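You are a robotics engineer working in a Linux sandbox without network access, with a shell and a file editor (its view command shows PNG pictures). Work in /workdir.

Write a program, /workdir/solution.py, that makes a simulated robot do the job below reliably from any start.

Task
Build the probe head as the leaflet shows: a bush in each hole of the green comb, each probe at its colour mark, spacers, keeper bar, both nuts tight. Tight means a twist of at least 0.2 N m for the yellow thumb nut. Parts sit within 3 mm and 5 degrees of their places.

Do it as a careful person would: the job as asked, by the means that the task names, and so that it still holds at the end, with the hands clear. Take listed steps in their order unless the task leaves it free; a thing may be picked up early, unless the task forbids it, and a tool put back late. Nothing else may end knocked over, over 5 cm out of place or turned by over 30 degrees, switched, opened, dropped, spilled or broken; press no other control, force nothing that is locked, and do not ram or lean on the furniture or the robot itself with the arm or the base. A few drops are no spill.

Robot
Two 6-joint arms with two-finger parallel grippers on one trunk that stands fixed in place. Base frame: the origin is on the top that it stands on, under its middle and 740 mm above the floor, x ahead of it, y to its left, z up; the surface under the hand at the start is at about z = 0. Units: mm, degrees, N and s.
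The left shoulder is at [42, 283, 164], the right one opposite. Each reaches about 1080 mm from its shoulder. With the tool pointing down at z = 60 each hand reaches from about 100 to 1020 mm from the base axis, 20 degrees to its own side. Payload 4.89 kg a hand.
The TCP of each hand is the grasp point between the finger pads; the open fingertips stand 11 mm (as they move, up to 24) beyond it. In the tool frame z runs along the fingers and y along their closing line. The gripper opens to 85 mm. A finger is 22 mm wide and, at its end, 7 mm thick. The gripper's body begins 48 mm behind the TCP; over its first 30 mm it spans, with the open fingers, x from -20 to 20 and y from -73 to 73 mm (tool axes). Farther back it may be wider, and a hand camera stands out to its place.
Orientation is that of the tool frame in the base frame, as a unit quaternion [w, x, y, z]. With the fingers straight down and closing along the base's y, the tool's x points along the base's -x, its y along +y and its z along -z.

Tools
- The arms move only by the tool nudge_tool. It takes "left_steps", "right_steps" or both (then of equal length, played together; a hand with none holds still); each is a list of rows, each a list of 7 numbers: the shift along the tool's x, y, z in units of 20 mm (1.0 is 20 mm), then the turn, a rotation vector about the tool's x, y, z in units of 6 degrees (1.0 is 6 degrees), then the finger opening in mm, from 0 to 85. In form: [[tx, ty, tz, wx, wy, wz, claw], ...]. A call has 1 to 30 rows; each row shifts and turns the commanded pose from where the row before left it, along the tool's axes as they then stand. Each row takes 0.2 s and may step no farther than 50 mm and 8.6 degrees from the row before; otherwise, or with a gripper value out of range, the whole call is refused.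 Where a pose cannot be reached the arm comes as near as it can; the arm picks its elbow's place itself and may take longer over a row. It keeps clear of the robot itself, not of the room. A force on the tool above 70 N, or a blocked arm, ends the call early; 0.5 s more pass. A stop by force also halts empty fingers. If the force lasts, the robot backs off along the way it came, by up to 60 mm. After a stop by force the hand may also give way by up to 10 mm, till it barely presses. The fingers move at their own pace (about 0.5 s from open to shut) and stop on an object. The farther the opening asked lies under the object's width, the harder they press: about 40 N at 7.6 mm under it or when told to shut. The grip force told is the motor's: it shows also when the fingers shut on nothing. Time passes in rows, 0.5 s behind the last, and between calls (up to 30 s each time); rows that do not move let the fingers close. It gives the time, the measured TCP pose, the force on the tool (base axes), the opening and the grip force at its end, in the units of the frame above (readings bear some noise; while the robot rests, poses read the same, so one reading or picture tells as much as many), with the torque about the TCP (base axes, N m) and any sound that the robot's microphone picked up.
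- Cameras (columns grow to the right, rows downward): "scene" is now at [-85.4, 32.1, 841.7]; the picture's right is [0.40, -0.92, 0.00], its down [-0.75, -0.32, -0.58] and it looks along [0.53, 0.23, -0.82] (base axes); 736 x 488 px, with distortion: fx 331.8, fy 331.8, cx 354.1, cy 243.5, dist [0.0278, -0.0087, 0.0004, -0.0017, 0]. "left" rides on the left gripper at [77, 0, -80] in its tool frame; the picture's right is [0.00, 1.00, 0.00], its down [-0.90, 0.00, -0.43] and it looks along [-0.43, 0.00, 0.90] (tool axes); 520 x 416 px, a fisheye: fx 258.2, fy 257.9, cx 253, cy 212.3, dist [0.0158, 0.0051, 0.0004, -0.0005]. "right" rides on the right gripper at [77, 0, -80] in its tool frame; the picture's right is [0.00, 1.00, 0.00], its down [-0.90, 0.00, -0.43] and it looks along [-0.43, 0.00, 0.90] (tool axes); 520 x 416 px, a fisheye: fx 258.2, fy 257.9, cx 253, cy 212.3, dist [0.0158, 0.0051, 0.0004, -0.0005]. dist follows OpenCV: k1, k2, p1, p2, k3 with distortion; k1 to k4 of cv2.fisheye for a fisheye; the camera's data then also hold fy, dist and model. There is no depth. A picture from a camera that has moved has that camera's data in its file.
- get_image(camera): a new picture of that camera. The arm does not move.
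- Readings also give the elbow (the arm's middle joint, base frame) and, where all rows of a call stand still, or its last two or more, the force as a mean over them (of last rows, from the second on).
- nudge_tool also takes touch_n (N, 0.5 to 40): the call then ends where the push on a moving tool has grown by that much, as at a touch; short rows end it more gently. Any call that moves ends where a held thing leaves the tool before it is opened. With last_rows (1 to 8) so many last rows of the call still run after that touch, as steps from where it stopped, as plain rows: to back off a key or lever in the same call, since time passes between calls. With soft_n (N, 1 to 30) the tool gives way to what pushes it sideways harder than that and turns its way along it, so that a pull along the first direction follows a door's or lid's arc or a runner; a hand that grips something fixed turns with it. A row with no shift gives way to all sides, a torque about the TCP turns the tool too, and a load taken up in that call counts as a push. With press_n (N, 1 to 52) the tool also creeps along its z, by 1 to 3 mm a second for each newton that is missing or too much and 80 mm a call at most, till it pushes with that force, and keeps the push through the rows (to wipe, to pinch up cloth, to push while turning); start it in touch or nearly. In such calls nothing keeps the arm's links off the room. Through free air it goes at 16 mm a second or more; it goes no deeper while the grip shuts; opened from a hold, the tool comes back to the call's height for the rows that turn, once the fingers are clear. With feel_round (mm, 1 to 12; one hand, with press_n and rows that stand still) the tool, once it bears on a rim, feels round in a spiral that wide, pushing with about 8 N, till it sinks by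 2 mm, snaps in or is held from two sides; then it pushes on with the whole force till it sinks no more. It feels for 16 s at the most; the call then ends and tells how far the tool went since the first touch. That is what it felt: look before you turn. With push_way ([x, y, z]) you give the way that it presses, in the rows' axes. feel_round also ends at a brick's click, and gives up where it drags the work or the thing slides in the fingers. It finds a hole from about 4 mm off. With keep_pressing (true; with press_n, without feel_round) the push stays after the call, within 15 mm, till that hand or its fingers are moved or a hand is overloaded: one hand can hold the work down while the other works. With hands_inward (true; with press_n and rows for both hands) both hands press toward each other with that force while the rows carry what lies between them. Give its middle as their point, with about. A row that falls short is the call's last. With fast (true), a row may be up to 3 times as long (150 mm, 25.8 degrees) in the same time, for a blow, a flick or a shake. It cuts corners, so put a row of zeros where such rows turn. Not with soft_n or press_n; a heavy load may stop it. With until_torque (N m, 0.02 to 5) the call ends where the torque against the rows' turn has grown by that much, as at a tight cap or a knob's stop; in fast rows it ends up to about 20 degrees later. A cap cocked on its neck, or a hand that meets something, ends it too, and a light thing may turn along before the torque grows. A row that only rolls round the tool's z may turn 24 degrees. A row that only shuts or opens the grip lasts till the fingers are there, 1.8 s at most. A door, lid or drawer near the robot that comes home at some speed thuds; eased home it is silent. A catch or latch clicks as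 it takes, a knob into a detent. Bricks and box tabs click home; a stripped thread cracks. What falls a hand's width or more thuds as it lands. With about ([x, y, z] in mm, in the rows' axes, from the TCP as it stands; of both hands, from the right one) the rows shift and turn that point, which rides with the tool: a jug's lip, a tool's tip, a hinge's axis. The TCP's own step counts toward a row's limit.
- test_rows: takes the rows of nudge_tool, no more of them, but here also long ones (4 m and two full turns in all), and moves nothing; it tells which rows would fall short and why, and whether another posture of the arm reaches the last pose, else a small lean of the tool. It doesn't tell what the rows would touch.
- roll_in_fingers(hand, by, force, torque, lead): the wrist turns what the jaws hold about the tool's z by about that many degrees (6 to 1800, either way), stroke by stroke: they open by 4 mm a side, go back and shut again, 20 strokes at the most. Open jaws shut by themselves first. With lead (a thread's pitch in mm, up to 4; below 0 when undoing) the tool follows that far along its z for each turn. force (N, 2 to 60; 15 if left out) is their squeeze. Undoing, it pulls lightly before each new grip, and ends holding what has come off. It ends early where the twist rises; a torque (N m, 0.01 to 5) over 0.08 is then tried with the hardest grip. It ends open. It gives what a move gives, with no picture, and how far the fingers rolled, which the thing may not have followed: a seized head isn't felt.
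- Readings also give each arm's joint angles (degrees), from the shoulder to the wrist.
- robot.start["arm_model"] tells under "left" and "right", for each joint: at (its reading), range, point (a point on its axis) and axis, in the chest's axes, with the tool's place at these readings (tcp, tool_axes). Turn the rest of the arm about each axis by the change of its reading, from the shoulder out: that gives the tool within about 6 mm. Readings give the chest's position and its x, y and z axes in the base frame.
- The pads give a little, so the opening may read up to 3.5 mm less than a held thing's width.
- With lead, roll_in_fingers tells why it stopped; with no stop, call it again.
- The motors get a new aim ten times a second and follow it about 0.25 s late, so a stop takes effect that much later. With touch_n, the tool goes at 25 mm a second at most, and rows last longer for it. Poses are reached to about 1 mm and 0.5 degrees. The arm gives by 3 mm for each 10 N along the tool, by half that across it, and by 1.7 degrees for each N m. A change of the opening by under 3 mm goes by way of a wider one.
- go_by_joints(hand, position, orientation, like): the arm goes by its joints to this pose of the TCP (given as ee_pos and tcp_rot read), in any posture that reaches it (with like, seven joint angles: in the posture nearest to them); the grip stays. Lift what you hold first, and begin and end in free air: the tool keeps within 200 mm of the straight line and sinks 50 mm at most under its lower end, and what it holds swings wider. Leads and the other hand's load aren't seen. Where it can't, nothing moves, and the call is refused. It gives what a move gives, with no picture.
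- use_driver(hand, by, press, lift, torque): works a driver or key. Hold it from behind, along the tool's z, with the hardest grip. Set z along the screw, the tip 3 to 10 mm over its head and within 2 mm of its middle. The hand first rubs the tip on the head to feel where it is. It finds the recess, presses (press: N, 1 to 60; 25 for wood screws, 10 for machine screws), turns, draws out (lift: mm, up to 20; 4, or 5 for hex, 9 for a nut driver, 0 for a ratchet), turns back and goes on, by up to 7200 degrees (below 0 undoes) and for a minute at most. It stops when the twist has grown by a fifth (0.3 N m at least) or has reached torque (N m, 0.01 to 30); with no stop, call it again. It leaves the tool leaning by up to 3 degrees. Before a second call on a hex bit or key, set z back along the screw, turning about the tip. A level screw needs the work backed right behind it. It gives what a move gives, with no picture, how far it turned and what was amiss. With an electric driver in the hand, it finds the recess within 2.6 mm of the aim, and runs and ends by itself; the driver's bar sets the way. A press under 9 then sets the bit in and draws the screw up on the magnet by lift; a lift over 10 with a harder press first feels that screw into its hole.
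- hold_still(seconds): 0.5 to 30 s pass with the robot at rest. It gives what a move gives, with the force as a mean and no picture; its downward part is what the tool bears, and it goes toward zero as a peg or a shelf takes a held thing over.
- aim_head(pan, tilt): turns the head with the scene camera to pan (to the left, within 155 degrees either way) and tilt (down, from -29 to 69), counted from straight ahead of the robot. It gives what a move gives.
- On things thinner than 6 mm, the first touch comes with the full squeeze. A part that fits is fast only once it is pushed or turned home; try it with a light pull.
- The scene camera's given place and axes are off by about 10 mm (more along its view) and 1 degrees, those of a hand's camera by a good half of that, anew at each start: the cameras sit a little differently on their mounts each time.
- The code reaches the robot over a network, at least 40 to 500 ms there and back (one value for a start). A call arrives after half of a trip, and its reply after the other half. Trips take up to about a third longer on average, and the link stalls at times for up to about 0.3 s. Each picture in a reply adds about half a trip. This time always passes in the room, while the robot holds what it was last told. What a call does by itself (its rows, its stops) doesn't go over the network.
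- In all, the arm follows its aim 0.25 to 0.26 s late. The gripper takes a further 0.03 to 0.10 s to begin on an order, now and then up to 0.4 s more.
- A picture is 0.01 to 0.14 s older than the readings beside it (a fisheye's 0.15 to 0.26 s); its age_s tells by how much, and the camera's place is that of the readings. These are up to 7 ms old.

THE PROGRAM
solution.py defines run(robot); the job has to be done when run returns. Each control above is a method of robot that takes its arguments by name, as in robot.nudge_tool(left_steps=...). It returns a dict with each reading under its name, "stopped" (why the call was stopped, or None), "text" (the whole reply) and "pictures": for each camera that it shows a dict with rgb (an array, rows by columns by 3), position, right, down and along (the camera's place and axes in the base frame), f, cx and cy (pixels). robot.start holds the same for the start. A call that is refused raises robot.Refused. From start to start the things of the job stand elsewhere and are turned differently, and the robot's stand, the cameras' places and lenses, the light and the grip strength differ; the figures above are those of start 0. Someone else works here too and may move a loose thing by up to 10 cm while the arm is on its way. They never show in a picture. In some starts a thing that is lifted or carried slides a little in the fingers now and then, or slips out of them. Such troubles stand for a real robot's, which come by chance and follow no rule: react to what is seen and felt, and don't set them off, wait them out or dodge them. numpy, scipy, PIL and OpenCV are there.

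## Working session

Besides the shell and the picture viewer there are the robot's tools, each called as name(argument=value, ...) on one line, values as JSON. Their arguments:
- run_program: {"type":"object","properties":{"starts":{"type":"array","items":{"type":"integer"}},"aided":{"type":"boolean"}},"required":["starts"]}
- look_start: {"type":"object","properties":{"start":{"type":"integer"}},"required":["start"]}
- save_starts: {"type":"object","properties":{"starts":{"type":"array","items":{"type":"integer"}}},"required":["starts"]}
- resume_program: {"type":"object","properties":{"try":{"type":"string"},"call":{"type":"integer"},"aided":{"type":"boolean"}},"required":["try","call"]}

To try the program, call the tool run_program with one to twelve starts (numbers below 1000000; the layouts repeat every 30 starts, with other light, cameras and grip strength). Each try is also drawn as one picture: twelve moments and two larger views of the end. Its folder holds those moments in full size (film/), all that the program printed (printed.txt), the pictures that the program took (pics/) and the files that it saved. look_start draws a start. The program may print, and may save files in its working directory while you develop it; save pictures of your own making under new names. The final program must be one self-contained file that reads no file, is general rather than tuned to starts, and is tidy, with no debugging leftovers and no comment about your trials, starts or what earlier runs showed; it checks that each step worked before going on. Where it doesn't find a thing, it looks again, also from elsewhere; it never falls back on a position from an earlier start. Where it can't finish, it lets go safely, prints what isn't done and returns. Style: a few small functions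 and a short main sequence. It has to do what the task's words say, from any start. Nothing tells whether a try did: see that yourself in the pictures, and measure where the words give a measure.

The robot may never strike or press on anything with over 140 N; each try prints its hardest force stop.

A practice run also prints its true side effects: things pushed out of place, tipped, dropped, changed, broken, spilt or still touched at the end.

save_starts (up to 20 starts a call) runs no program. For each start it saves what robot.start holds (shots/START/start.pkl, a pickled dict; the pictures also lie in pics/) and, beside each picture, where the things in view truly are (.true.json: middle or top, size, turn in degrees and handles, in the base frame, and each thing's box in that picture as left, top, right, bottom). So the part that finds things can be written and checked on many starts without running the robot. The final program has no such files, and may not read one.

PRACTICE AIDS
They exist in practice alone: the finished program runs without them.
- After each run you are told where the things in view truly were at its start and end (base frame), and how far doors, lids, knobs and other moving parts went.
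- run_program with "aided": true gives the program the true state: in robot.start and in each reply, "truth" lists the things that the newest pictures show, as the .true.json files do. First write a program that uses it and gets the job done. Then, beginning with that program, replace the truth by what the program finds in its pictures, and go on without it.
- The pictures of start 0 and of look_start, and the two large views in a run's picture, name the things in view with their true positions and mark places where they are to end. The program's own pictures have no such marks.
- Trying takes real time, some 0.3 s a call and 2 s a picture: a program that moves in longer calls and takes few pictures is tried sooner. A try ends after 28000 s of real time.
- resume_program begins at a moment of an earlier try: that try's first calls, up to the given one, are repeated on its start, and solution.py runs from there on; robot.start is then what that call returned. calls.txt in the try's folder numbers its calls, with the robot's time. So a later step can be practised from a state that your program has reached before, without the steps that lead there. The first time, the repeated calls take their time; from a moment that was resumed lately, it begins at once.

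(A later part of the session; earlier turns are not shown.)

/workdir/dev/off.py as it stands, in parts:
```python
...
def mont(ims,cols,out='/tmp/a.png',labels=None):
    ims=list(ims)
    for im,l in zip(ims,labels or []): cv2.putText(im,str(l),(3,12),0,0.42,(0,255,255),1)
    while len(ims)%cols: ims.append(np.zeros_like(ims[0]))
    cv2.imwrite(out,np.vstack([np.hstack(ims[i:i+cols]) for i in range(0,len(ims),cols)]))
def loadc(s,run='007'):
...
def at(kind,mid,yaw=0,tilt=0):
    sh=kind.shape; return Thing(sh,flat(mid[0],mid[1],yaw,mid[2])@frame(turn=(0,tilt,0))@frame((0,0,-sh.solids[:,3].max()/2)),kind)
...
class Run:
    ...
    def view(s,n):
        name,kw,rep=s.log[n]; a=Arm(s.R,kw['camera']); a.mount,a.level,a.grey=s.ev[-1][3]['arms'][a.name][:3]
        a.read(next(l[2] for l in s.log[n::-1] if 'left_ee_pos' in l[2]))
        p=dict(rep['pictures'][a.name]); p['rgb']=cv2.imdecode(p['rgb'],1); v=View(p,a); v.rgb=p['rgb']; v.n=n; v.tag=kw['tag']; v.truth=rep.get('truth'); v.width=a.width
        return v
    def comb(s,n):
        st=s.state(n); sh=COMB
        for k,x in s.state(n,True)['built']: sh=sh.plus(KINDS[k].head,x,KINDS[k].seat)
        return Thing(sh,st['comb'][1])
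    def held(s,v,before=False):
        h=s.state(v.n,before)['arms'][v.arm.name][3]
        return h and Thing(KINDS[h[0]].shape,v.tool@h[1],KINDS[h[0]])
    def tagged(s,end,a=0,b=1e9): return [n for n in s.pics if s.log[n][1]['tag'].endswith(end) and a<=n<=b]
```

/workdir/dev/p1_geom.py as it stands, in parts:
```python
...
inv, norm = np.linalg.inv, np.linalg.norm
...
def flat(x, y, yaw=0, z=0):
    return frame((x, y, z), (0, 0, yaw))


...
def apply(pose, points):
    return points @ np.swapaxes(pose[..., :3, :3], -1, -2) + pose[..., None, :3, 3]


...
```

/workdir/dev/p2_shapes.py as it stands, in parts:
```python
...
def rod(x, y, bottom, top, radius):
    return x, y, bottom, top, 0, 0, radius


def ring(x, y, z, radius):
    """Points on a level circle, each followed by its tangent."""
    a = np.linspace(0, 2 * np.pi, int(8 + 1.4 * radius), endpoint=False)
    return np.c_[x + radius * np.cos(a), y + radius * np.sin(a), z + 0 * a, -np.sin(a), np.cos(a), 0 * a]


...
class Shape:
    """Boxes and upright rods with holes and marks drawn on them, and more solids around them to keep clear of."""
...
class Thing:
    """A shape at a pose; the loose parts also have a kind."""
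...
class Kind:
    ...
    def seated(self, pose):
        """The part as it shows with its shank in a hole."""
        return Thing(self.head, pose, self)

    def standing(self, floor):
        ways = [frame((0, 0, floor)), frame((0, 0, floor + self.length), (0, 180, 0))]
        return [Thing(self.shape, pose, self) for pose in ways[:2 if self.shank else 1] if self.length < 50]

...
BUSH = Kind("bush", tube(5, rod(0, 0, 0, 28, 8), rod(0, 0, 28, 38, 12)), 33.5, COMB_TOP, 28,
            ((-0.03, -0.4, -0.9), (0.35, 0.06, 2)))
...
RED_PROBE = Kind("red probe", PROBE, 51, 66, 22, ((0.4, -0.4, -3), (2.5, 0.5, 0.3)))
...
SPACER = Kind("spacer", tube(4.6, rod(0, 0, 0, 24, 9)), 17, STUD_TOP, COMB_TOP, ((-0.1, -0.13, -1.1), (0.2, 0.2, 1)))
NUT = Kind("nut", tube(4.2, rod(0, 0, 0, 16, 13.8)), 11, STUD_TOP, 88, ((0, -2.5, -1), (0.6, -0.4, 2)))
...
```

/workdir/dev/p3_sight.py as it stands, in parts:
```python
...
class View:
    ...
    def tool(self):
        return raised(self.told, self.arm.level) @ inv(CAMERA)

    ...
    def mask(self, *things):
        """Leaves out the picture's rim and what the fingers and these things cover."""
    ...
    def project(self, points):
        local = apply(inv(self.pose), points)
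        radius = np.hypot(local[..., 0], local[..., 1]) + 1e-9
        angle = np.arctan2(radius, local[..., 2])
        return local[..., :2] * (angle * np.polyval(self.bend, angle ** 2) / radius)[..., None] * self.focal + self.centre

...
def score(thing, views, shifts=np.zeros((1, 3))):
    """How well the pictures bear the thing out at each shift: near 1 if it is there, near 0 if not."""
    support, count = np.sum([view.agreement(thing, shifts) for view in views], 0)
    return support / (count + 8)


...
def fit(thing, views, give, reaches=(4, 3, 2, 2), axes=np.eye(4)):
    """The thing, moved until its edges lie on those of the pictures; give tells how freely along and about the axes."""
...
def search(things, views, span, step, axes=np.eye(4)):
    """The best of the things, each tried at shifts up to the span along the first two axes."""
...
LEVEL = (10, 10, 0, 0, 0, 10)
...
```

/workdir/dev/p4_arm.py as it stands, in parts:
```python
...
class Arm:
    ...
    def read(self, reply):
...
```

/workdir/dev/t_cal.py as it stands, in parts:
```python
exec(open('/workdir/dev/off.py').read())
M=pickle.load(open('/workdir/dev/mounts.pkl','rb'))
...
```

View /tmp/a.png

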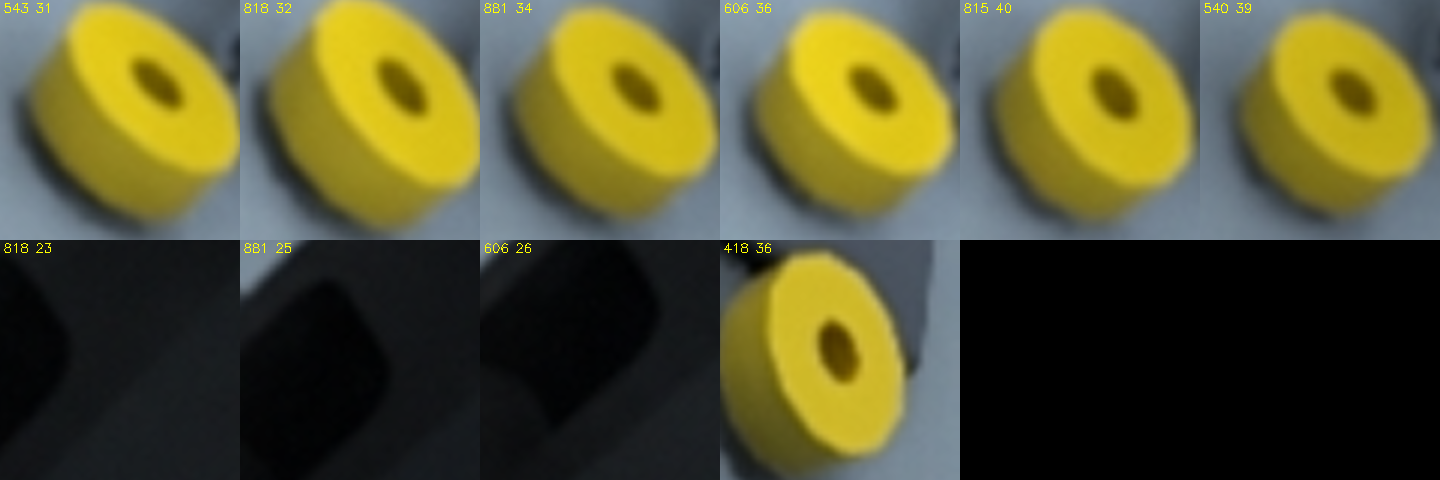

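```bash
cd /workdir; cat > /tmp/o.py <<'E'
exec(open('/workdir/dev/off.py').read())
r=Run('008_start7')
S={'bush':[], 'probe':[], 'spacer':[], 'nut':[]}
for s in (0,5,6,16,1):
    arms,views,log=loadc(s)
    for k,kind in (('bush',BUSH),('probe',RED_PROBE),('spacer',SPACER),('nut',NUT)):
        vs=[v for v in views if v.tag==k]
        for a,b in zip(vs[::2],vs[1::2]):
            if norm(a.tool[:2,3]-b.tool[:2,3])>3: continue
            P=a.tool[:3,3]
            gs=[g.at(flat(*P[:2])@g.pose) for f in ((0,8) if k!='probe' else ()) for g in kind.standing(f)[:1]]+([kind.seated(flat(*P[:2],0,10))] if k in('bush','probe') else [])
            g=fit(search(gs,[a,b],4,1),[a,b],(3,3,0,0,0,0))
            if g.score>.42: S[k].append((g,[a,b]))
print({k:len(v) for k,v in S.items()})
def mk(k,p,head):
    if k=='bush': so=[rod(0,0,0,p[3],p[0]),rod(0,0,p[3],p[4],p[1])]; dr=[ring(0,0,p[4],p[2])]
    if k=='probe': so=[rod(0,0,0,p[3],4),rod(0,0,p[3],p[4],p[0]),rod(0,0,p[4],p[5],p[1]),rod(0,0,p[5],p[6],p[2])]; dr=[]
    if k=='spacer': so=[rod(0,0,p[2],p[3],p[0])]; dr=[ring(0,0,p[3],p[1])]
    if k=='nut': so=[rod(0,0,0,p[2],8),rod(0,0,p[2],p[3],p[0])]; dr=[ring(0,0,p[3],p[1])]
    return Shape(so[head:],dr)
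for k,p in (('bush',[8,12,5,28,38]),('probe',[8.5,4,2.5,44,58,76.5,80]),('spacer',[9,4.6,0,24]),('nut',[13.8,4.2,4,16])):
    p=np.array(p,float); data=S[k][:8]
    def ev(p): return np.mean([score(Thing(mk(k,p,g.shape is not g.kind.shape),g.pose),vs)[0] for g,vs in data])
    for it in range(2):
        data=[(g.at(fit(Thing(mk(k,p,g.shape is not g.kind.shape),g.pose),vs,(1,1,0,0,0,0),(2,2)).pose),vs) for g,vs in data]
        for i in range(len(p)):
            d=np.array([-1,-.6,-.3,0,.3,.6,1])*(1 if p[i]>15 or (k in('nut','spacer') and i==2) else .5)*(1.5 if it==0 else 1); e=[ev(p+np.eye(len(p))[i]*x) for x in d]; q=np.polyfit(d,e,2)
            p[i]+=np.clip(-q[1]/2/q[0],d[0],d[-1]) if q[0]<0 else d[np.argmax(e)]
        print(k,p,'%.3f'%ev(p))
vs=[r.view(n) for n in r.tagged('overview/use')]; c=fit(r.comb(22),vs,LEVEL)
def plan(vs,pose,z,x0,x1,y0,y1,sc=5):
    Y,X=np.meshgrid(np.arange(y1,y0,-1/sc),np.arange(x0,x1,1/sc),indexing='ij'); P=apply(pose,np.dstack([X,Y,X*0+z]).reshape(-1,3)).reshape(*X.shape,3); out=[]
    for v in vs:
        im=cv2.remap(v.rgb[...,::-1].copy(),v.project(P).astype(np.float32),None,cv2.INTER_CUBIC)
        for x in range(int(np.ceil(x0/10))*10,int(x1),10): im[::5,int((x-x0)*sc)]=(0,255,255); cv2.putText(im,str(x),(int((x-x0)*sc),10),0,0.35,(0,255,255))
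        for y in range(int(np.ceil(y0/10))*10,int(y1),10): im[int((y1-y)*sc)-1,::5]=(0,255,255); cv2.putText(im,str(y),(0,int((y1-y)*sc)),0,0.35,(0,255,255))
        out.append(im)
    return out
v=r.view(427); c2=fit(r.comb(427),[v.mask(r.held(v,True))],LEVEL); w=r.view(549); c3=fit(r.comb(549),[w.mask(r.held(w,True))],LEVEL); u=r.view(68)
mont(plan([v],c2.pose,16,-160,-100,-60,60)+plan([w],c3.pose,16,-160,-100,-60,60)+plan([u],fit(r.comb(69),[u],LEVEL).pose,16,-160,-100,-60,60)+plan(vs[:2],c.pose,16,-160,-100,-60,60),5)
E
python /tmp/o.py
```

```text
{'bush': 10, 'probe': 3, 'spacer': 3, 'nut': 1}
bush [ 8.03 11.97  5.16 29.5  38.05] 0.801
bush [ 8.06 11.98  5.16 30.5  38.22] 0.804Traceback (most recent call last):
  File "/tmp/o.py", line 27, in <module>
    d=np.array([-1,-.6,-.3,0,.3,.6,1])*(1 if p[i]>15 or (k in('nut','spacer') and i==2) else .5)*(1.5 if it==0 else 1); e=[ev(p+np.eye(len(p))[i]*x) for x in d]; q=np.polyfit(d,e,2)
                                                                                                                           ~~^^^^^^^^^^^^^^^^^^^^^^^
  File "/tmp/o.py", line 23, in ev
    def ev(p): return np.mean([score(Thing(mk(k,p,g.shape is not g.kind.shape),g.pose),vs)[0] for g,vs in data])
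                                           ~~^^^^^^^^^^^^^^^^^^^^^^^^^^^^^^^^^
  File "/tmp/o.py", line 20, in mk
    return Shape(so[head:],dr)
  File "/workdir/dev/p2_shapes.py", line 40, in __init__
    self.lines, self.flanks = np.vstack(lines), np.vstack(flanks)
                                                ~~~~~~~~~^^^^^^^^
    return _nx.concatenate(arrs, 0, dtype=dtype, casting=casting)
           ~~~~~~~~~~~~~~~^^^^^^^^^^^^^^^^^^^^^^^^^^^^^^^^^^^^^^^
ValueError: all the input array dimensions except for the concatenation axis must match exactly, but along dimension 1, the array at index 0 has size 4 and the array at index 3 has size 0
```

View /tmp/a.png

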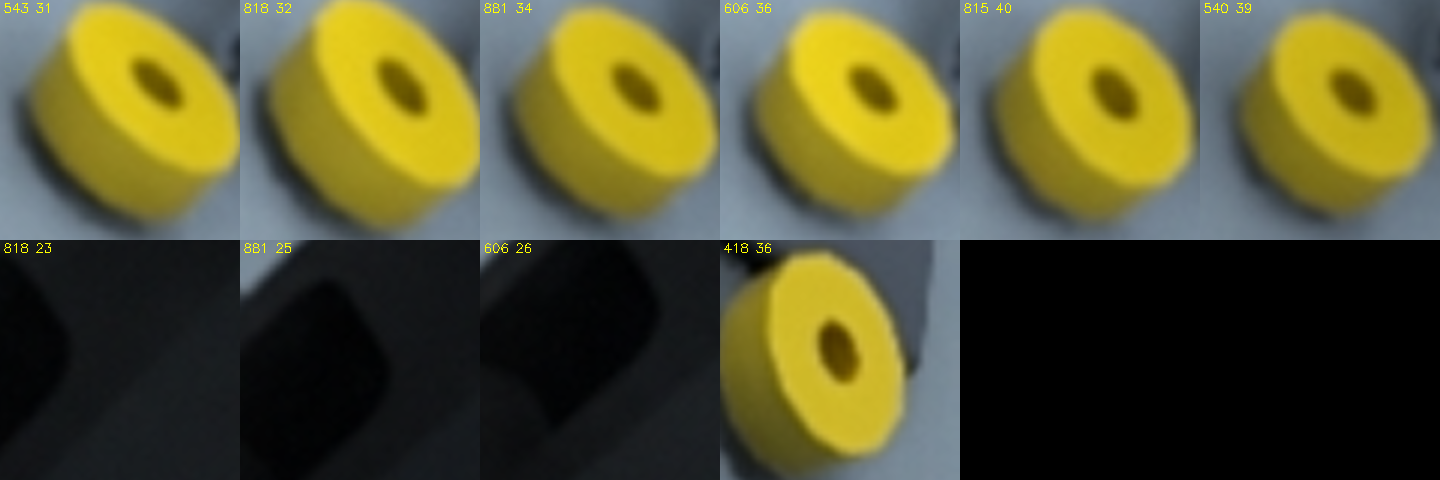

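```bash
cd /workdir; ls; ls dev runs; wc -l dev/p*.py dev/tail.py; cat dev/p1_geom.py dev/p2_shapes.py
```

```text
dev
pics
runs
shots
solution.py
start0
tools_show.py
dev:
ba.py
base0.py
build.sh
cam.py
combfit.py
crop.py
data1.py
ed.py
f.sh
mont.py
mounts.pkl
off.py
ortho.py
p1_geom.py
p2_shapes.py
p3_sight.py
p4_arm.py
p5_bench.py
p6_job.py
pr.sh
t_cal.py
t_survey.py
tail.py

runs:
002_start0
003_start7
004_start37
004_start7
005_start0
005_start37
005_start6
005_start7
006_start37
006_start67
006_start7
007_start0
007_start1
007_start10
007_start12
007_start16
007_start19
007_start3
007_start5
007_start6
008_start7
   73 dev/p1_geom.py
  211 dev/p2_shapes.py
  274 dev/p3_sight.py
  115 dev/p4_arm.py
  153 dev/p5_bench.py
  343 dev/p6_job.py
   69 dev/tail.py
 1238 total
"""Builds the probe head of the leaflet: bushes, probes, spacers, keeper bar and thumb nuts."""
import functools
import itertools

import cv2
import numpy as np
from scipy.ndimage import maximum_filter
from scipy.optimize import least_squares
from scipy.spatial.transform import Rotation

inv, norm = np.linalg.inv, np.linalg.norm


class GiveUp(Exception):
    """The job cannot be carried on."""


class Mishap(Exception):
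    """A step went wrong; it may be tried again after a fresh look."""


# ---------------------------------------------------------------- frames (4 x 4; mm, degrees)

def frame(pos=(0, 0, 0), turn=(0, 0, 0)):
    pose = np.eye(4)
    pose[:3, :3] = Rotation.from_rotvec(np.radians(turn)).as_matrix()
    pose[:3, 3] = pos
    return pose


def flat(x, y, yaw=0, z=0):
    return frame((x, y, z), (0, 0, yaw))


def raised(pose, by):
    pose = pose.copy()
    pose[2, 3] += by
    return pose


def apply(pose, points):
    return points @ np.swapaxes(pose[..., :3, :3], -1, -2) + pose[..., None, :3, 3]


def bearing(vector):
    return np.degrees(np.arctan2(vector[1], vector[0]))


def along(angle):
    return np.array([np.cos(np.radians(angle)), np.sin(np.radians(angle))])


def wrap(angle):
    return (angle + 180) % 360 - 180


def unit(vectors):
    return vectors / (norm(vectors, axis=-1, keepdims=True) + 1e-9)


def tool_pose(pos, yaw, pitch=0):
    """Fingers down, camera behind them as seen along yaw; pitch swings the fingers forward."""
    return frame(pos, (0, 0, yaw)) @ frame(turn=(0, 180 - pitch, 0))


def attitude(tool):
    yaw = bearing(tool[:3, 1]) - 90
    return yaw, bearing((-tool[2, 2], tool[:2, 2] @ along(yaw)))



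def first(candidates, test, limit=None):
    return next(filter(test, itertools.islice(candidates, limit)), None)

# ---------------------------------------------------------------- shapes

def box(x, y, bottom, top, half_x, half_y):
    return x, y, bottom, top, half_x, half_y, 0


def rod(x, y, bottom, top, radius):
    return x, y, bottom, top, 0, 0, radius


def ring(x, y, z, radius):
    """Points on a level circle, each followed by its tangent."""
    a = np.linspace(0, 2 * np.pi, int(8 + 1.4 * radius), endpoint=False)
    return np.c_[x + radius * np.cos(a), y + radius * np.sin(a), z + 0 * a, -np.sin(a), np.cos(a), 0 * a]


def border(x, y, z, half_x, half_y):
    """Points on a level rectangle, each followed by its tangent."""
    def spread(half):
        return np.linspace(-1, 1, int(2 * np.sqrt(half)) - 1)[:, None] * (half - 2.5)
    return np.vstack([[x, y + s * half_y, z, 1, 0, 0] + spread(half_x) * np.eye(6)[0] for s in (-1, 1)] +
                     [[x + s * half_x, y, z, 0, 1, 0] + spread(half_y) * np.eye(6)[1] for s in (-1, 1)])


class Shape:
    """Boxes and upright rods with holes and marks drawn on them, and more solids around them to keep clear of."""

    def __init__(self, solids, drawn=(), around=()):
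        self.solids, self.drawn, self.around = np.array(solids, float), list(drawn), list(around)
        self.bulk = np.array([*solids, *around], float)
        lines, flanks = list(drawn), [np.zeros((0, 4))]
        for x, y, bottom, top, half_x, half_y, radius in solids:
            if radius:
                lines += [ring(x, y, bottom, radius), ring(x, y, top, radius)]
                heights = np.linspace(bottom + 2, top - 2, int((top - bottom) / 3.5))
                flanks += [[[x, y, z, side * radius] for z in heights for side in (-1, 1)]]
            else:
                lines.append(border(x, y, top, half_x, half_y))
        self.lines, self.flanks = np.vstack(lines), np.vstack(flanks)

    def plus(self, other, x, z):
        """This shape with another one standing on it."""
        return Shape([*self.solids, *(other.solids + (x, 0, z, z, 0, 0, 0))],
                     self.drawn + [line + (x, 0, z, 0, 0, 0) for line in other.drawn], self.around)

    def edges(self, eye):
        """The edge points that an eye sees, and their tangents (all in the shape's own frame)."""
        centre, radius = self.flanks[:, :2], self.flanks[:, 3:]
        toward = eye[:2] - centre
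        lean = radius / np.maximum(norm(toward, axis=1, keepdims=True), np.abs(radius))
        rim = centre + radius * (lean * unit(toward) + np.sqrt(1 - lean ** 2) * unit(toward)[:, ::-1] * (-1, 1))
        flanks = np.c_[rim, self.flanks[:, 2], np.tile((0, 0, 1), (len(rim), 1))]
        edges = np.vstack([self.lines, flanks])
        edges = edges[~self.hides(edges[:, :3], eye)]
        return edges[:, :3], edges[:, 3:]

    def hides(self, points, eye, swell=-0.25):
        """Whether the shape stands between each point and the eye."""
        x, y, bottom, top, half_x, half_y, radius = self.solids.T
        half = np.c_[half_x + radius, half_y + radius, (top - bottom) / 2] + swell
        start, way = points[:, None] - np.c_[x, y, (top + bottom) / 2], (eye - points)[:, None] + 1e-9
        ends = np.stack([(-half - start) / way, (half - start) / way])
        enter, leave = ends.min(0).max(-1).clip(0), ends.max(0).min(-1).clip(None, 1)
        nearest = np.clip(-(start * way)[..., :2].sum(-1) / (way[..., :2] ** 2).sum(-1), enter, leave)
        inside = norm((start + nearest[..., None] * way)[..., :2], axis=-1) < radius + swell
        return ((enter < leave) & (inside | (radius == 0))).any(1)

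    def gap(self, points):
        """Distance of each point from the shape; below zero inside it."""
        x, y, bottom, top, half_x, half_y, radius = self.bulk.T
        dx, dy = np.abs(points[:, :1] - x) - half_x, np.abs(points[:, 1:2] - y) - half_y
        sideways = np.hypot(dx.clip(0), dy.clip(0)) + np.maximum(dx, dy).clip(None, 0) - radius
        return np.maximum(sideways, np.maximum(bottom - points[:, 2:], points[:, 2:] - top)).min(1)

    def skin(self, step):
        """Points spread over the surface."""
        points = []
        for x, y, bottom, top, half_x, half_y, radius in self.solids:
            half = np.array([half_x + radius, half_y + radius, (top - bottom) / 2])
            grid = np.stack(np.meshgrid(*[np.linspace(-1, 1, int(2 * h / step) + 2) for h in half]), -1).reshape(-1, 3)
            grid = grid[np.abs(grid).max(1) == 1]
            if radius:
                grid[:, :2] = unit(grid[:, :2]) * np.abs(grid[:, :2]).max(1, keepdims=True)
            points.append(grid * half + (x, y, (top + bottom) / 2))
        return np.vstack(points)


class Gleaming(Shape):
    """A bright rod that lies with its -x side up: it shows a streak where it mirrors the light from above."""

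    def edges(self, eye):
        points, tangents = super().edges(eye)
        _, _, bottom, top, _, _, radius = self.solids[0]
        mirror = bearing(unit(eye[:2]) + (-1, 0))
        streak = [(*radius * along(mirror + side), z) for side in (-16, 16) for z in np.linspace(bottom + 2, top - 2, 12)]
        return np.vstack([points, streak]), np.vstack([tangents, np.tile((0, 0, 1), (len(streak), 1))])


class Thing:
    """A shape at a pose; the loose parts also have a kind."""

    def __init__(self, shape, pose, kind=None, score=0):
        self.shape, self.pose, self.kind, self.score = shape, pose, kind, score

    def at(self, pose, score=0):
        return Thing(self.shape, pose, self.kind, score)

    def gap(self, points):
        return self.shape.gap(apply(inv(self.pose), points))

    def skin(self, step):
        return apply(self.pose, self.shape.skin(step))

    def edges(self, eye):
        points, tangents = self.shape.edges((inv(self.pose) @ (*eye, 1))[:3])
        return apply(self.pose, points), tangents @ self.pose[:3, :3].T

    @property
    def middle(self):
        solids = self.shape.solids
        return (self.pose @ (0, 0, (solids[:, 2].min() + solids[:, 3].max()) / 2, 1))[:3]

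    @property
    def is_upright(self):
        return self.pose[2, 2] > 0.999


def fingertip(opening):
    """How far the fingertips stand beyond the TCP."""
    return np.interp(opening, (35, 50, 60, 85), (24, 21, 19, 11))


def hand_shape(opening):
    """The gripper with its camera, in the tool frame."""
    tip, half = fingertip(opening), opening / 2
    fingers = [part for side in (-1, 1) for part in (
        box(0, side * (half + 4), tip - 14, tip, 11, 4),
        box(0, side * (half + 7), tip - 38, tip - 14, 11, 7),
        box(0, side * (half + 16), tip - 56, tip - 38, 15, 16))]
    return Shape(fingers + [box(0, 0, -90, -48, 20, max(half + 32, 66)), rod(0, 0, -200, -70, 40),
                            box(69, 0, -110, -66, 31, 22), box(-48, 0, -130, -90, 10, 20)])


@functools.cache
def hand_skin(opening):
    return hand_shape(opening).skin(8)


HOLES, STUDS = (-90, -54, -18, 18, 54, 90), (-128, 128)
COMB_TOP, STUD_TOP, MARK_Y = 56, 98, -17.7
COMB = Shape([box(0, 0, 16, COMB_TOP, 146, 22), box(0, 0, 0, 16, 147.2, 49)] +
             [rod(x, 0, COMB_TOP, STUD_TOP, 4) for x in STUDS],
             [ring(x, 0, COMB_TOP, 8.2) for x in HOLES] + [border(x, MARK_Y, COMB_TOP, 7, 3.7) for x in HOLES],
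             around=[box(0, 36, 16, 39, 97, 14)])
SOCKETS = [(x, y) for x in (-30, 30) for y in (-60, 0, 60)]
BAR_RESTS = [box(-100, y, 8, 18, 22, 7) for y in (-10, 90)]
LEAD_TRAYS = [box(203, 0, 0, 8, 100, 450), box(222, 0, 8, 22, 100, 450)]
BUSH_RACK = Shape([box(0, 0, 8, 38, 55, 85), box(-40, 40, 0, 8, 100, 150)], [ring(x, y, 38, 8.5) for x, y in SOCKETS],
                  around=BAR_RESTS + LEAD_TRAYS)
PEGS = [rod(-100, y, 8, 18, 3.5) for y in (0, 60)]
LEAFLET = [box(160 + 0.58 * z, 52, z, z + 20, 80, 225) for z in range(0, 280, 20)]
BIN, WALL = box(-30, -395, 0, 100, 165, 100), box(400, 0, 0, 900, 70, 1500)
PROBE_RACK = Shape([box(0, 0, 8, 54, 55, 85), box(-40, -40, 0, 8, 100, 150)], [ring(x, y, 54, 8.5) for x, y in SOCKETS],
                   around=PEGS + LEAFLET + [BIN, WALL])
SHOULDER = Shape([box(117, 0, 95, 232, 118, 66), rod(0, 0, 0, 232, 95)])


class Kind:
    """A sort of part, with z up its axis from the foot, which goes in first.

    It is gripped at the height grip. Its foot meets the comb at the height mouth and ends at the height seat.
    Its colour lies between the two tints."""

    def __init__(self, name, shape, grip, mouth, seat, tints=None):
        self.name, self.shape, self.grip, self.mouth, self.seat, self.tints = name, shape, grip, mouth, seat, tints
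        self.length, widths = shape.solids[-1, 3], 2 * shape.solids[:, 5:].sum(1)
        self.width, self.foot_width, self.shank = widths.max(), widths[0], shape.solids[widths.argmax(), 2]
        self.head = Shape(shape.solids[widths.argmax():], [line for line in shape.drawn if line[0, 2] > 0])

    def seated(self, pose):
        """The part as it shows with its shank in a hole."""
        return Thing(self.head, pose, self)

    def standing(self, floor):
        ways = [frame((0, 0, floor)), frame((0, 0, floor + self.length), (0, 180, 0))]
        return [Thing(self.shape, pose, self) for pose in ways[:2 if self.shank else 1] if self.length < 50]

    def lying(self, floor):
        slope = np.degrees(np.arctan2((self.width - self.foot_width) / 2, self.shank or 1))
        pose = frame((-self.length / 2, 0, floor + self.foot_width / 2), (0, 90 - slope, 0))
        shape = Gleaming(self.shape.solids, self.shape.drawn) if self is SPACER else self.shape
        return [Thing(shape, flat(0, 0, yaw) @ pose, self)
                for yaw in range(0, 360 if self.shank else 180, 12 if self.length < 50 else 6)]


def tube(bore, *solids):
    return Shape(solids, [ring(0, 0, z, bore) for z in (0, solids[-1][3])])


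BUSH = Kind("bush", tube(5, rod(0, 0, 0, 28, 8), rod(0, 0, 28, 38, 12)), 33.5, COMB_TOP, 28,
            ((-0.03, -0.4, -0.9), (0.35, 0.06, 2)))
PROBE = Shape([rod(0, 0, 0, 44, 4), rod(0, 0, 44, 58, 8.5), rod(0, 0, 58, 79, 4)])
RED_PROBE = Kind("red probe", PROBE, 51, 66, 22, ((0.4, -0.4, -3), (2.5, 0.5, 0.3)))
BLACK_PROBE = Kind("black probe", PROBE, 51, 66, 22, ((-0.2, -0.4, -3), (0.3, 0.4, 0)))
SPACER = Kind("spacer", tube(4.6, rod(0, 0, 0, 24, 9)), 17, STUD_TOP, COMB_TOP, ((-0.1, -0.13, -1.1), (0.2, 0.2, 1)))
NUT = Kind("nut", tube(4.2, rod(0, 0, 0, 16, 13.8)), 11, STUD_TOP, 88, ((0, -2.5, -1), (0.6, -0.4, 2)))
BAR = Kind("keeper bar", Shape([box(0, 0, 0, 8, 142, 15)],
                               [ring(x, 0, 8, 5.5) for x in HOLES] + [ring(x, 0, 8, 4.5) for x in STUDS]), 5, 102, 80)
ROUND_KINDS = (BUSH, RED_PROBE, BLACK_PROBE, SPACER, NUT)
RACKED = {BUSH_RACK: (BUSH,), PROBE_RACK: (RED_PROBE, BLACK_PROBE)}
```

```bash
cd /workdir; cat dev/p3_sight.py
```

```text
# ---------------------------------------------------------------- sight

CAMERA = frame((77, 0, -80), (0, -25.5, 0)) @ frame(turn=(0, 0, 90))


def sample(image, pixels, method=cv2.INTER_LINEAR):
    """The image's values at these pixels; zero outside it."""
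    count = pixels.size // 2
    grid = np.resize(pixels.astype(np.float32), (count // 256 + 1, 256, 2))
    values = cv2.remap(image, grid, None, method).reshape(-1, *image.shape[2:])
    return values[:count].reshape(*pixels.shape[:-1], *image.shape[2:])


def edge_field(image, noise=None):
    """For each pixel, how clearly a sharp edge runs through it and which way (as a doubled angle); and the noise."""
    smooth = cv2.GaussianBlur(image, None, 0.7)
    dx, dy = (cv2.Sobel(smooth, -1, *order, scale=1 / 8) for order in ((1, 0), (0, 1)))
    field = np.dstack([(dx * dx - dy * dy).sum(2), (2 * dx * dy).sum(2), (dx * dx + dy * dy).sum(2)])
    field = cv2.GaussianBlur(field, None, 0.6)
    slope = np.sqrt(field[..., 2]) + 1e-6
    noise = noise or float(np.percentile(slope[20:250, 80:-80], 25))
    ridge = (slope - cv2.GaussianBlur(slope, None, 2)).clip(0)
    weight = 1.2 * ridge / (ridge + noise) / slope ** 2
    return cv2.GaussianBlur(field[..., :2] * weight[..., None], None, 0.8), noise


def doubled(normals):
    return np.c_[normals[:, 0] ** 2 - normals[:, 1] ** 2, 2 * normals[:, 0] * normals[:, 1]]


class View:
    """One picture of a hand's fisheye camera."""

    def __init__(self, picture, arm):
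        axes = Rotation.from_matrix(np.transpose([picture[key] for key in ("right", "down", "along")]))
        self.arm, self.told = arm, frame(picture["position"], axes.as_rotvec(degrees=True))
        self.focal, self.centre = np.array([picture["f"], picture["fy"]]), np.array([picture["cx"], picture["cy"]])
        self.bend = [*picture["dist"][::-1], 1]
        self.image = np.log(picture["rgb"].astype(np.float32) + 20)
        self.field, self.noise = edge_field(self.image)
        self.fingers = Shape([*hand_shape(arm.width).solids[:6], box(0, 0, -90, -58, 20, 60)])
        self.mask()

    @property
    def tool(self):
        return raised(self.told, self.arm.level) @ inv(CAMERA)

    @property
    def pose(self):
        return raised(self.told, self.arm.level) @ self.arm.mount

    def mask(self, *things):
        """Leaves out the picture's rim and what the fingers and these things cover."""
        height, width = self.image.shape[:2]
        pixels = np.stack(np.meshgrid(np.arange(1.5, width, 4), np.arange(1.5, height, 4)), -1)
        eye, shut = self.pose[:3, 3], norm(pixels - self.centre, axis=-1) > 1.06 * self.focal[0]
        for thing in (Thing(self.fingers, self.tool), *things):
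            local = apply(inv(thing.pose), np.vstack([eye, eye + 400 * self.rays(pixels).reshape(-1, 3)]))
            shut |= thing.shape.hides(local[1:], local[0], swell=1).reshape(shut.shape)
        shut[[0, -1]] = shut[:, [0, -1]] = True
        self.open = cv2.resize((~shut).astype(np.float32), (width, height)).round()
        return self

    def project(self, points):
        local = apply(inv(self.pose), points)
        radius = np.hypot(local[..., 0], local[..., 1]) + 1e-9
        angle = np.arctan2(radius, local[..., 2])
        return local[..., :2] * (angle * np.polyval(self.bend, angle ** 2) / radius)[..., None] * self.focal + self.centre

    def rays(self, pixels):
        offset = (pixels - self.centre) / self.focal
        angle = bent = norm(offset, axis=-1, keepdims=True)
        for _ in range(4):
            angle = bent / np.polyval(self.bend, angle ** 2)
        return np.concatenate([unit(offset) * np.sin(angle), np.cos(angle)], -1) @ self.pose[:3, :3].T

    def sees(self, point):
        return sample(self.open, self.project(point[None]))[0] == 1

    def outline(self, thing):
        """The thing's edge points as seen from here, their normals in the picture, and how broadside they show."""
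        eye = self.pose[:3, 3]
        points, tangents = thing.edges(eye)
        broadside = norm(np.cross(tangents, unit(points - eye)), axis=1)
        return points, unit(self.project(points + tangents / 10) - self.project(points))[:, ::-1] * (-1, 1), broadside

    def agreement(self, thing, shifts):
        """For each shift of the thing: the sum of its edges' support, and how many of them are in sight."""
        points, normals, broadside = self.outline(thing)
        pixels = self.project(points + shifts[:, None])
        weight = sample(self.open, pixels) * broadside ** 2
        return ((sample(self.field, pixels) * doubled(normals)).sum(-1) * weight).sum(-1), weight.sum(-1)

    def misses(self, thing, reach):
        """Edge points, their pixels per mm across the edge, and how far off the picture's edge lies."""
        points, normals, broadside = self.outline(thing)
        pixels, steps = self.project(points), np.arange(-reach - 1, reach + 1.1, 0.5)
        profile = sample(self.image, pixels[:, None] + normals[:, None] * steps[:, None], cv2.INTER_CUBIC)
        contrast, steps = norm(profile[:, 3:] - profile[:, :-3], axis=2), steps[1:-2] + 0.25
        peak = (contrast[:, 1:-1] >= contrast[:, :-2]) & (contrast[:, 1:-1] >= contrast[:, 2:])
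        merit = peak * np.sqrt(contrast[:, 1:-1]) * np.exp(-(steps[1:-1] / reach) ** 2)
        best = merit.argmax(1) + 1
        a, b, c = (contrast[np.arange(len(best)), best + i] for i in (-1, 0, 1))
        miss = steps[best] + 0.25 * (a - c) / np.minimum(a - 2 * b + c, -1e-6)
        slope = np.stack([((self.project(points + e) - pixels) * normals).sum(1) for e in np.eye(3)], 1)
        good = peak.any(1) & (b > 5 * self.noise) & (broadside > 0.5) & (sample(self.open, pixels) == 1)
        return points[good], slope[good], miss[good]


def score(thing, views, shifts=np.zeros((1, 3))):
    """How well the pictures bear the thing out at each shift: near 1 if it is there, near 0 if not."""
    support, count = np.sum([view.agreement(thing, shifts) for view in views], 0)
    return support / (count + 8)


def colour(points, views):
    """The colour at these points against the bench's: red and blue over green, and brightness (logarithms)."""
    values = [np.zeros((1, 3))]
    for view in views:
        pixels = view.project(points)
        values.append(sample(view.image, pixels)[sample(view.open, pixels) == 1] - view.arm.grey)
    red, green, blue = np.vstack(values).T
    return np.median([red - green, blue - green, green], axis=1)


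def has_its_colour(part, views):
    _, _, bottom, top, _, _, radius = part.kind.head.solids[0]
    tint = colour(apply(part.pose, ring(0, 0, (bottom + top) / 2, 0.72 * radius)[:, :3]), views)
    return (tint > part.kind.tints[0]).all() and (tint < part.kind.tints[1]).all()


def effect(points, slope, axes):
    """How a small motion along and about these axes moves the edge points across their edges."""
    slope = slope @ axes[:3, :3]
    return np.c_[slope, np.radians(np.cross(apply(inv(axes), points), slope))]


def solve(effects, misses, give, gone, tolerance):
    """The motion that best removes the misses, heedless of outliers and held back by the give."""
    step, stiffness = np.zeros(len(give)), 1 / (np.array(give, float) ** 2 + 1e-9)
    for _ in range(8):
        weighted = effects.T / (tolerance ** 2 + (misses - effects @ step) ** 2)
        step = np.linalg.solve(weighted @ effects + np.diag(stiffness), weighted @ misses - stiffness * gone)
    return step


def fit(thing, views, give, reaches=(4, 3, 2, 2), axes=np.eye(4)):
    """The thing, moved until its edges lie on those of the pictures; give tells how freely along and about the axes."""
    gone = np.zeros(6)
    for reach in reaches:
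        axes = frame(thing.middle - axes[:3, 3]) @ axes
        points, slope, misses = map(np.concatenate, zip(*[view.misses(thing, reach) for view in views]))
        step = solve(effect(points, slope, axes), misses, give, gone, reach / 4)
        thing, gone = thing.at(axes @ frame(step[:3], step[3:]) @ inv(axes) @ thing.pose), gone + step
    return thing.at(thing.pose, score(thing, views)[0])


def search(things, views, span, step, axes=np.eye(4)):
    """The best of the things, each tried at shifts up to the span along the first two axes."""
    grid = np.arange(-span, span + 0.1, step)
    shifts = np.array([(x, y, 0) for x in grid for y in grid]) @ axes[:3, :3].T
    scores = np.array([score(thing, views, shifts) for thing in things])
    best, shift = np.unravel_index(scores.argmax(), scores.shape)
    return things[best].at(frame(shifts[shift]) @ things[best].pose, scores.max())


def follow(thing, views, give, span, turns=(0,), axes=np.eye(4)):
    """The thing fitted where it was, or, if that is clearly better, shifted and turned in the axes' plane."""
    pivot = frame(thing.middle - axes[:3, 3]) @ axes
    turned = [thing.at(pivot @ flat(0, 0, turn) @ inv(pivot) @ thing.pose) for turn in turns]
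    near, far = (fit(guess, views, give, (3, 2, 2), axes) for guess in (thing, search(turned, views, span, 1, axes)))
    return far if far.score > near.score + 0.04 else near


class Survey:
    """Several views laid over one another on level planes, to find things anywhere in an area."""

    def __init__(self, views, corner, far_corner, step=1.25):
        self.views, self.step, self.levels = views, step, {}
        self.grid = np.stack(np.meshgrid(*[np.arange(a, b, step) for a, b in zip(corner, far_corner)]), -1)

    def level(self, z):
        """The views' mean edge field on the plane at this height."""
        if z not in self.levels:
            points = np.dstack([self.grid, np.full(self.grid.shape[:2], z)])
            total, weights = 0, 0.2
            for view in self.views:
                pixels = view.project(points).astype(np.float32)
                steepness = unit(view.pose[:3, 3] - points)[..., 2:].astype(np.float32)
                weight = cv2.remap(view.open, pixels, None, cv2.INTER_LINEAR)[..., None] * steepness.clip(0) ** 3
                field, _ = edge_field(cv2.remap(view.image, pixels, None, cv2.INTER_LINEAR), view.noise)
                total, weights = total + field * weight, weights + weight
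            self.levels[z] = cv2.split(total / weights)
        return self.levels[z]

    def match(self, thing):
        """How well the thing's outline from above fits, lengthwise and crosswise, at each place of the area."""
        points, tangents = thing.edges(np.array([0, 0, 1e5]))
        level = np.percentile(points[np.abs(tangents[:, 2]) < 0.1, 2], 65)
        keep = (np.abs(points[:, 2] - level) < 12) & (np.abs(tangents[:, 2]) < 0.7)
        crosswise, product = np.abs(tangents @ thing.pose[:3, 1]) > 0.7, 1
        for group in (keep & crosswise, keep & ~crosswise):
            cells = (points[group, :2] / self.step).round().astype(int)
            half = np.abs(cells).max()
            kernel = np.zeros((2 * half + 1, 2 * half + 1, 2), np.float32)
            np.add.at(kernel, (cells[:, 1] + half, cells[:, 0] + half), -doubled(unit(tangents[group, :2])) / len(cells))
            product = product * sum(cv2.filter2D(field, -1, part, borderType=cv2.BORDER_CONSTANT)
                                    for field, part in zip(self.level(4 * round(level / 4)), cv2.split(kernel))).clip(0)
        return np.sqrt(product)

    def peaks(self, things, count):
        """The likeliest places for the things (given at the origin, each turned a little more than the last)."""
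        matches = np.array([self.match(thing) for thing in things])
        tops = np.argwhere((matches > 0.12) & (matches == maximum_filter(matches, (5, 9, 9), mode="wrap")))
        return [things[i].at(flat(*self.grid[row, column]) @ things[i].pose)
                for i, row, column in tops[np.argsort(-matches[tuple(tops.T)])[:count]]]


LEVEL = (10, 10, 0, 0, 0, 10)


def find_flat(thing, views, area):
    """Finds a large thing that lies level, given at the origin at its height."""
    guesses = Survey(views, *area, 3).peaks([thing.at(flat(0, 0, yaw) @ thing.pose) for yaw in range(0, 180, 3)], 6)
    best = max((fit(guess.at(guess.pose @ flat(0, 0, yaw)), views, (10, 10, 6, 1, 1, 10), (5, 4, 3, 2, 2))
                for guess in guesses for yaw in (0, 180)), key=lambda guess: guess.score, default=thing)
    if best.score > 0.45:
        return fit(best.at(flat(*best.pose[:2, 3], bearing(best.pose[:2, 0]), thing.pose[2, 3])), views, LEVEL)


def rests_on(part, fixtures, floor):
    skin = part.skin(8)
    gap = min(fixture.gap(skin).min() for fixture in fixtures)
    return gap > -4 and (floor == 0 or gap < 3)


def fit_loose(guess, views):
    part = fit(guess, views, (3, 3, 2, 5, 5, 10), (3, 3, 2, 2))
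    return fit(part.at(frame(part.pose[:3, 3])), views, (1, 1, 1, 0, 0, 0), (2, 2)) if part.is_upright else part


def find_parts(survey, seated, fixtures, floors):
    """The round parts in the survey's area, best seen first: those of the seated ones that are there, and loose ones."""
    guesses = [guess for kind in ROUND_KINDS for ways in (kind.standing, kind.lying) for floor in floors
               if ways(floor) for guess in survey.peaks(ways(floor), 40) if rests_on(guess, fixtures, floor)]
    found, parts = [], []
    for guess in seated + guesses:
        views = [view for view in survey.views if view.sees(guess.middle)]
        if views and score(guess, views)[0] > 0.1 and has_its_colour(guess, views):
            found.append(fit(guess, views, (1, 1, 0.3, 0, 0, 0), (3, 2, 2)) if guess in seated else fit_loose(guess, views))
    for part in sorted(found, key=lambda part: -part.score):
        if part.score > 0.3 and all(other.gap(part.middle[None])[0] > 6 for other in parts):
            parts.append(part)
    return parts


def calibrate(arm, comb, views):
    """Works out how the camera sits on the hand from views of the comb; gives the comb, or None if they don't agree."""
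    seen, guesses = [], [comb.at(comb.pose @ flat(0, 0, yaw, z)) for yaw in (-4, -2, 0, 2, 4) for z in (-6, 0, 6)]
    for view in views:
        own = fit(search(guesses, [view], 24, 1.5), [view], (8, 8, 8, 2, 2, 3), (5, 4, 3, 2, 2))
        points = view.misses(own, 2)[0]
        if own.score > 0.4:
            seen.append((view, apply(inv(own.pose), points), view.project(points)))

    def errors(x):
        arm.mount, arm.level = frame(x[:3], x[3:6]), x[6]
        return np.concatenate([(view.project(apply(comb.pose @ flat(*x[7:]), points)) - pixels).ravel()
                               for view, points, pixels in seen] + [x[:7] / (5, 5, 5, 1, 1, 1, 1)])

    x = least_squares(errors, np.zeros(10), loss="cauchy", f_scale=0.7).x
    if len(seen) >= 4 and np.median(np.abs(errors(x))) < 0.4:
        return fit(comb.at(comb.pose @ flat(*x[7:])), [view.mask() for view in views], LEVEL, (2, 2))
```

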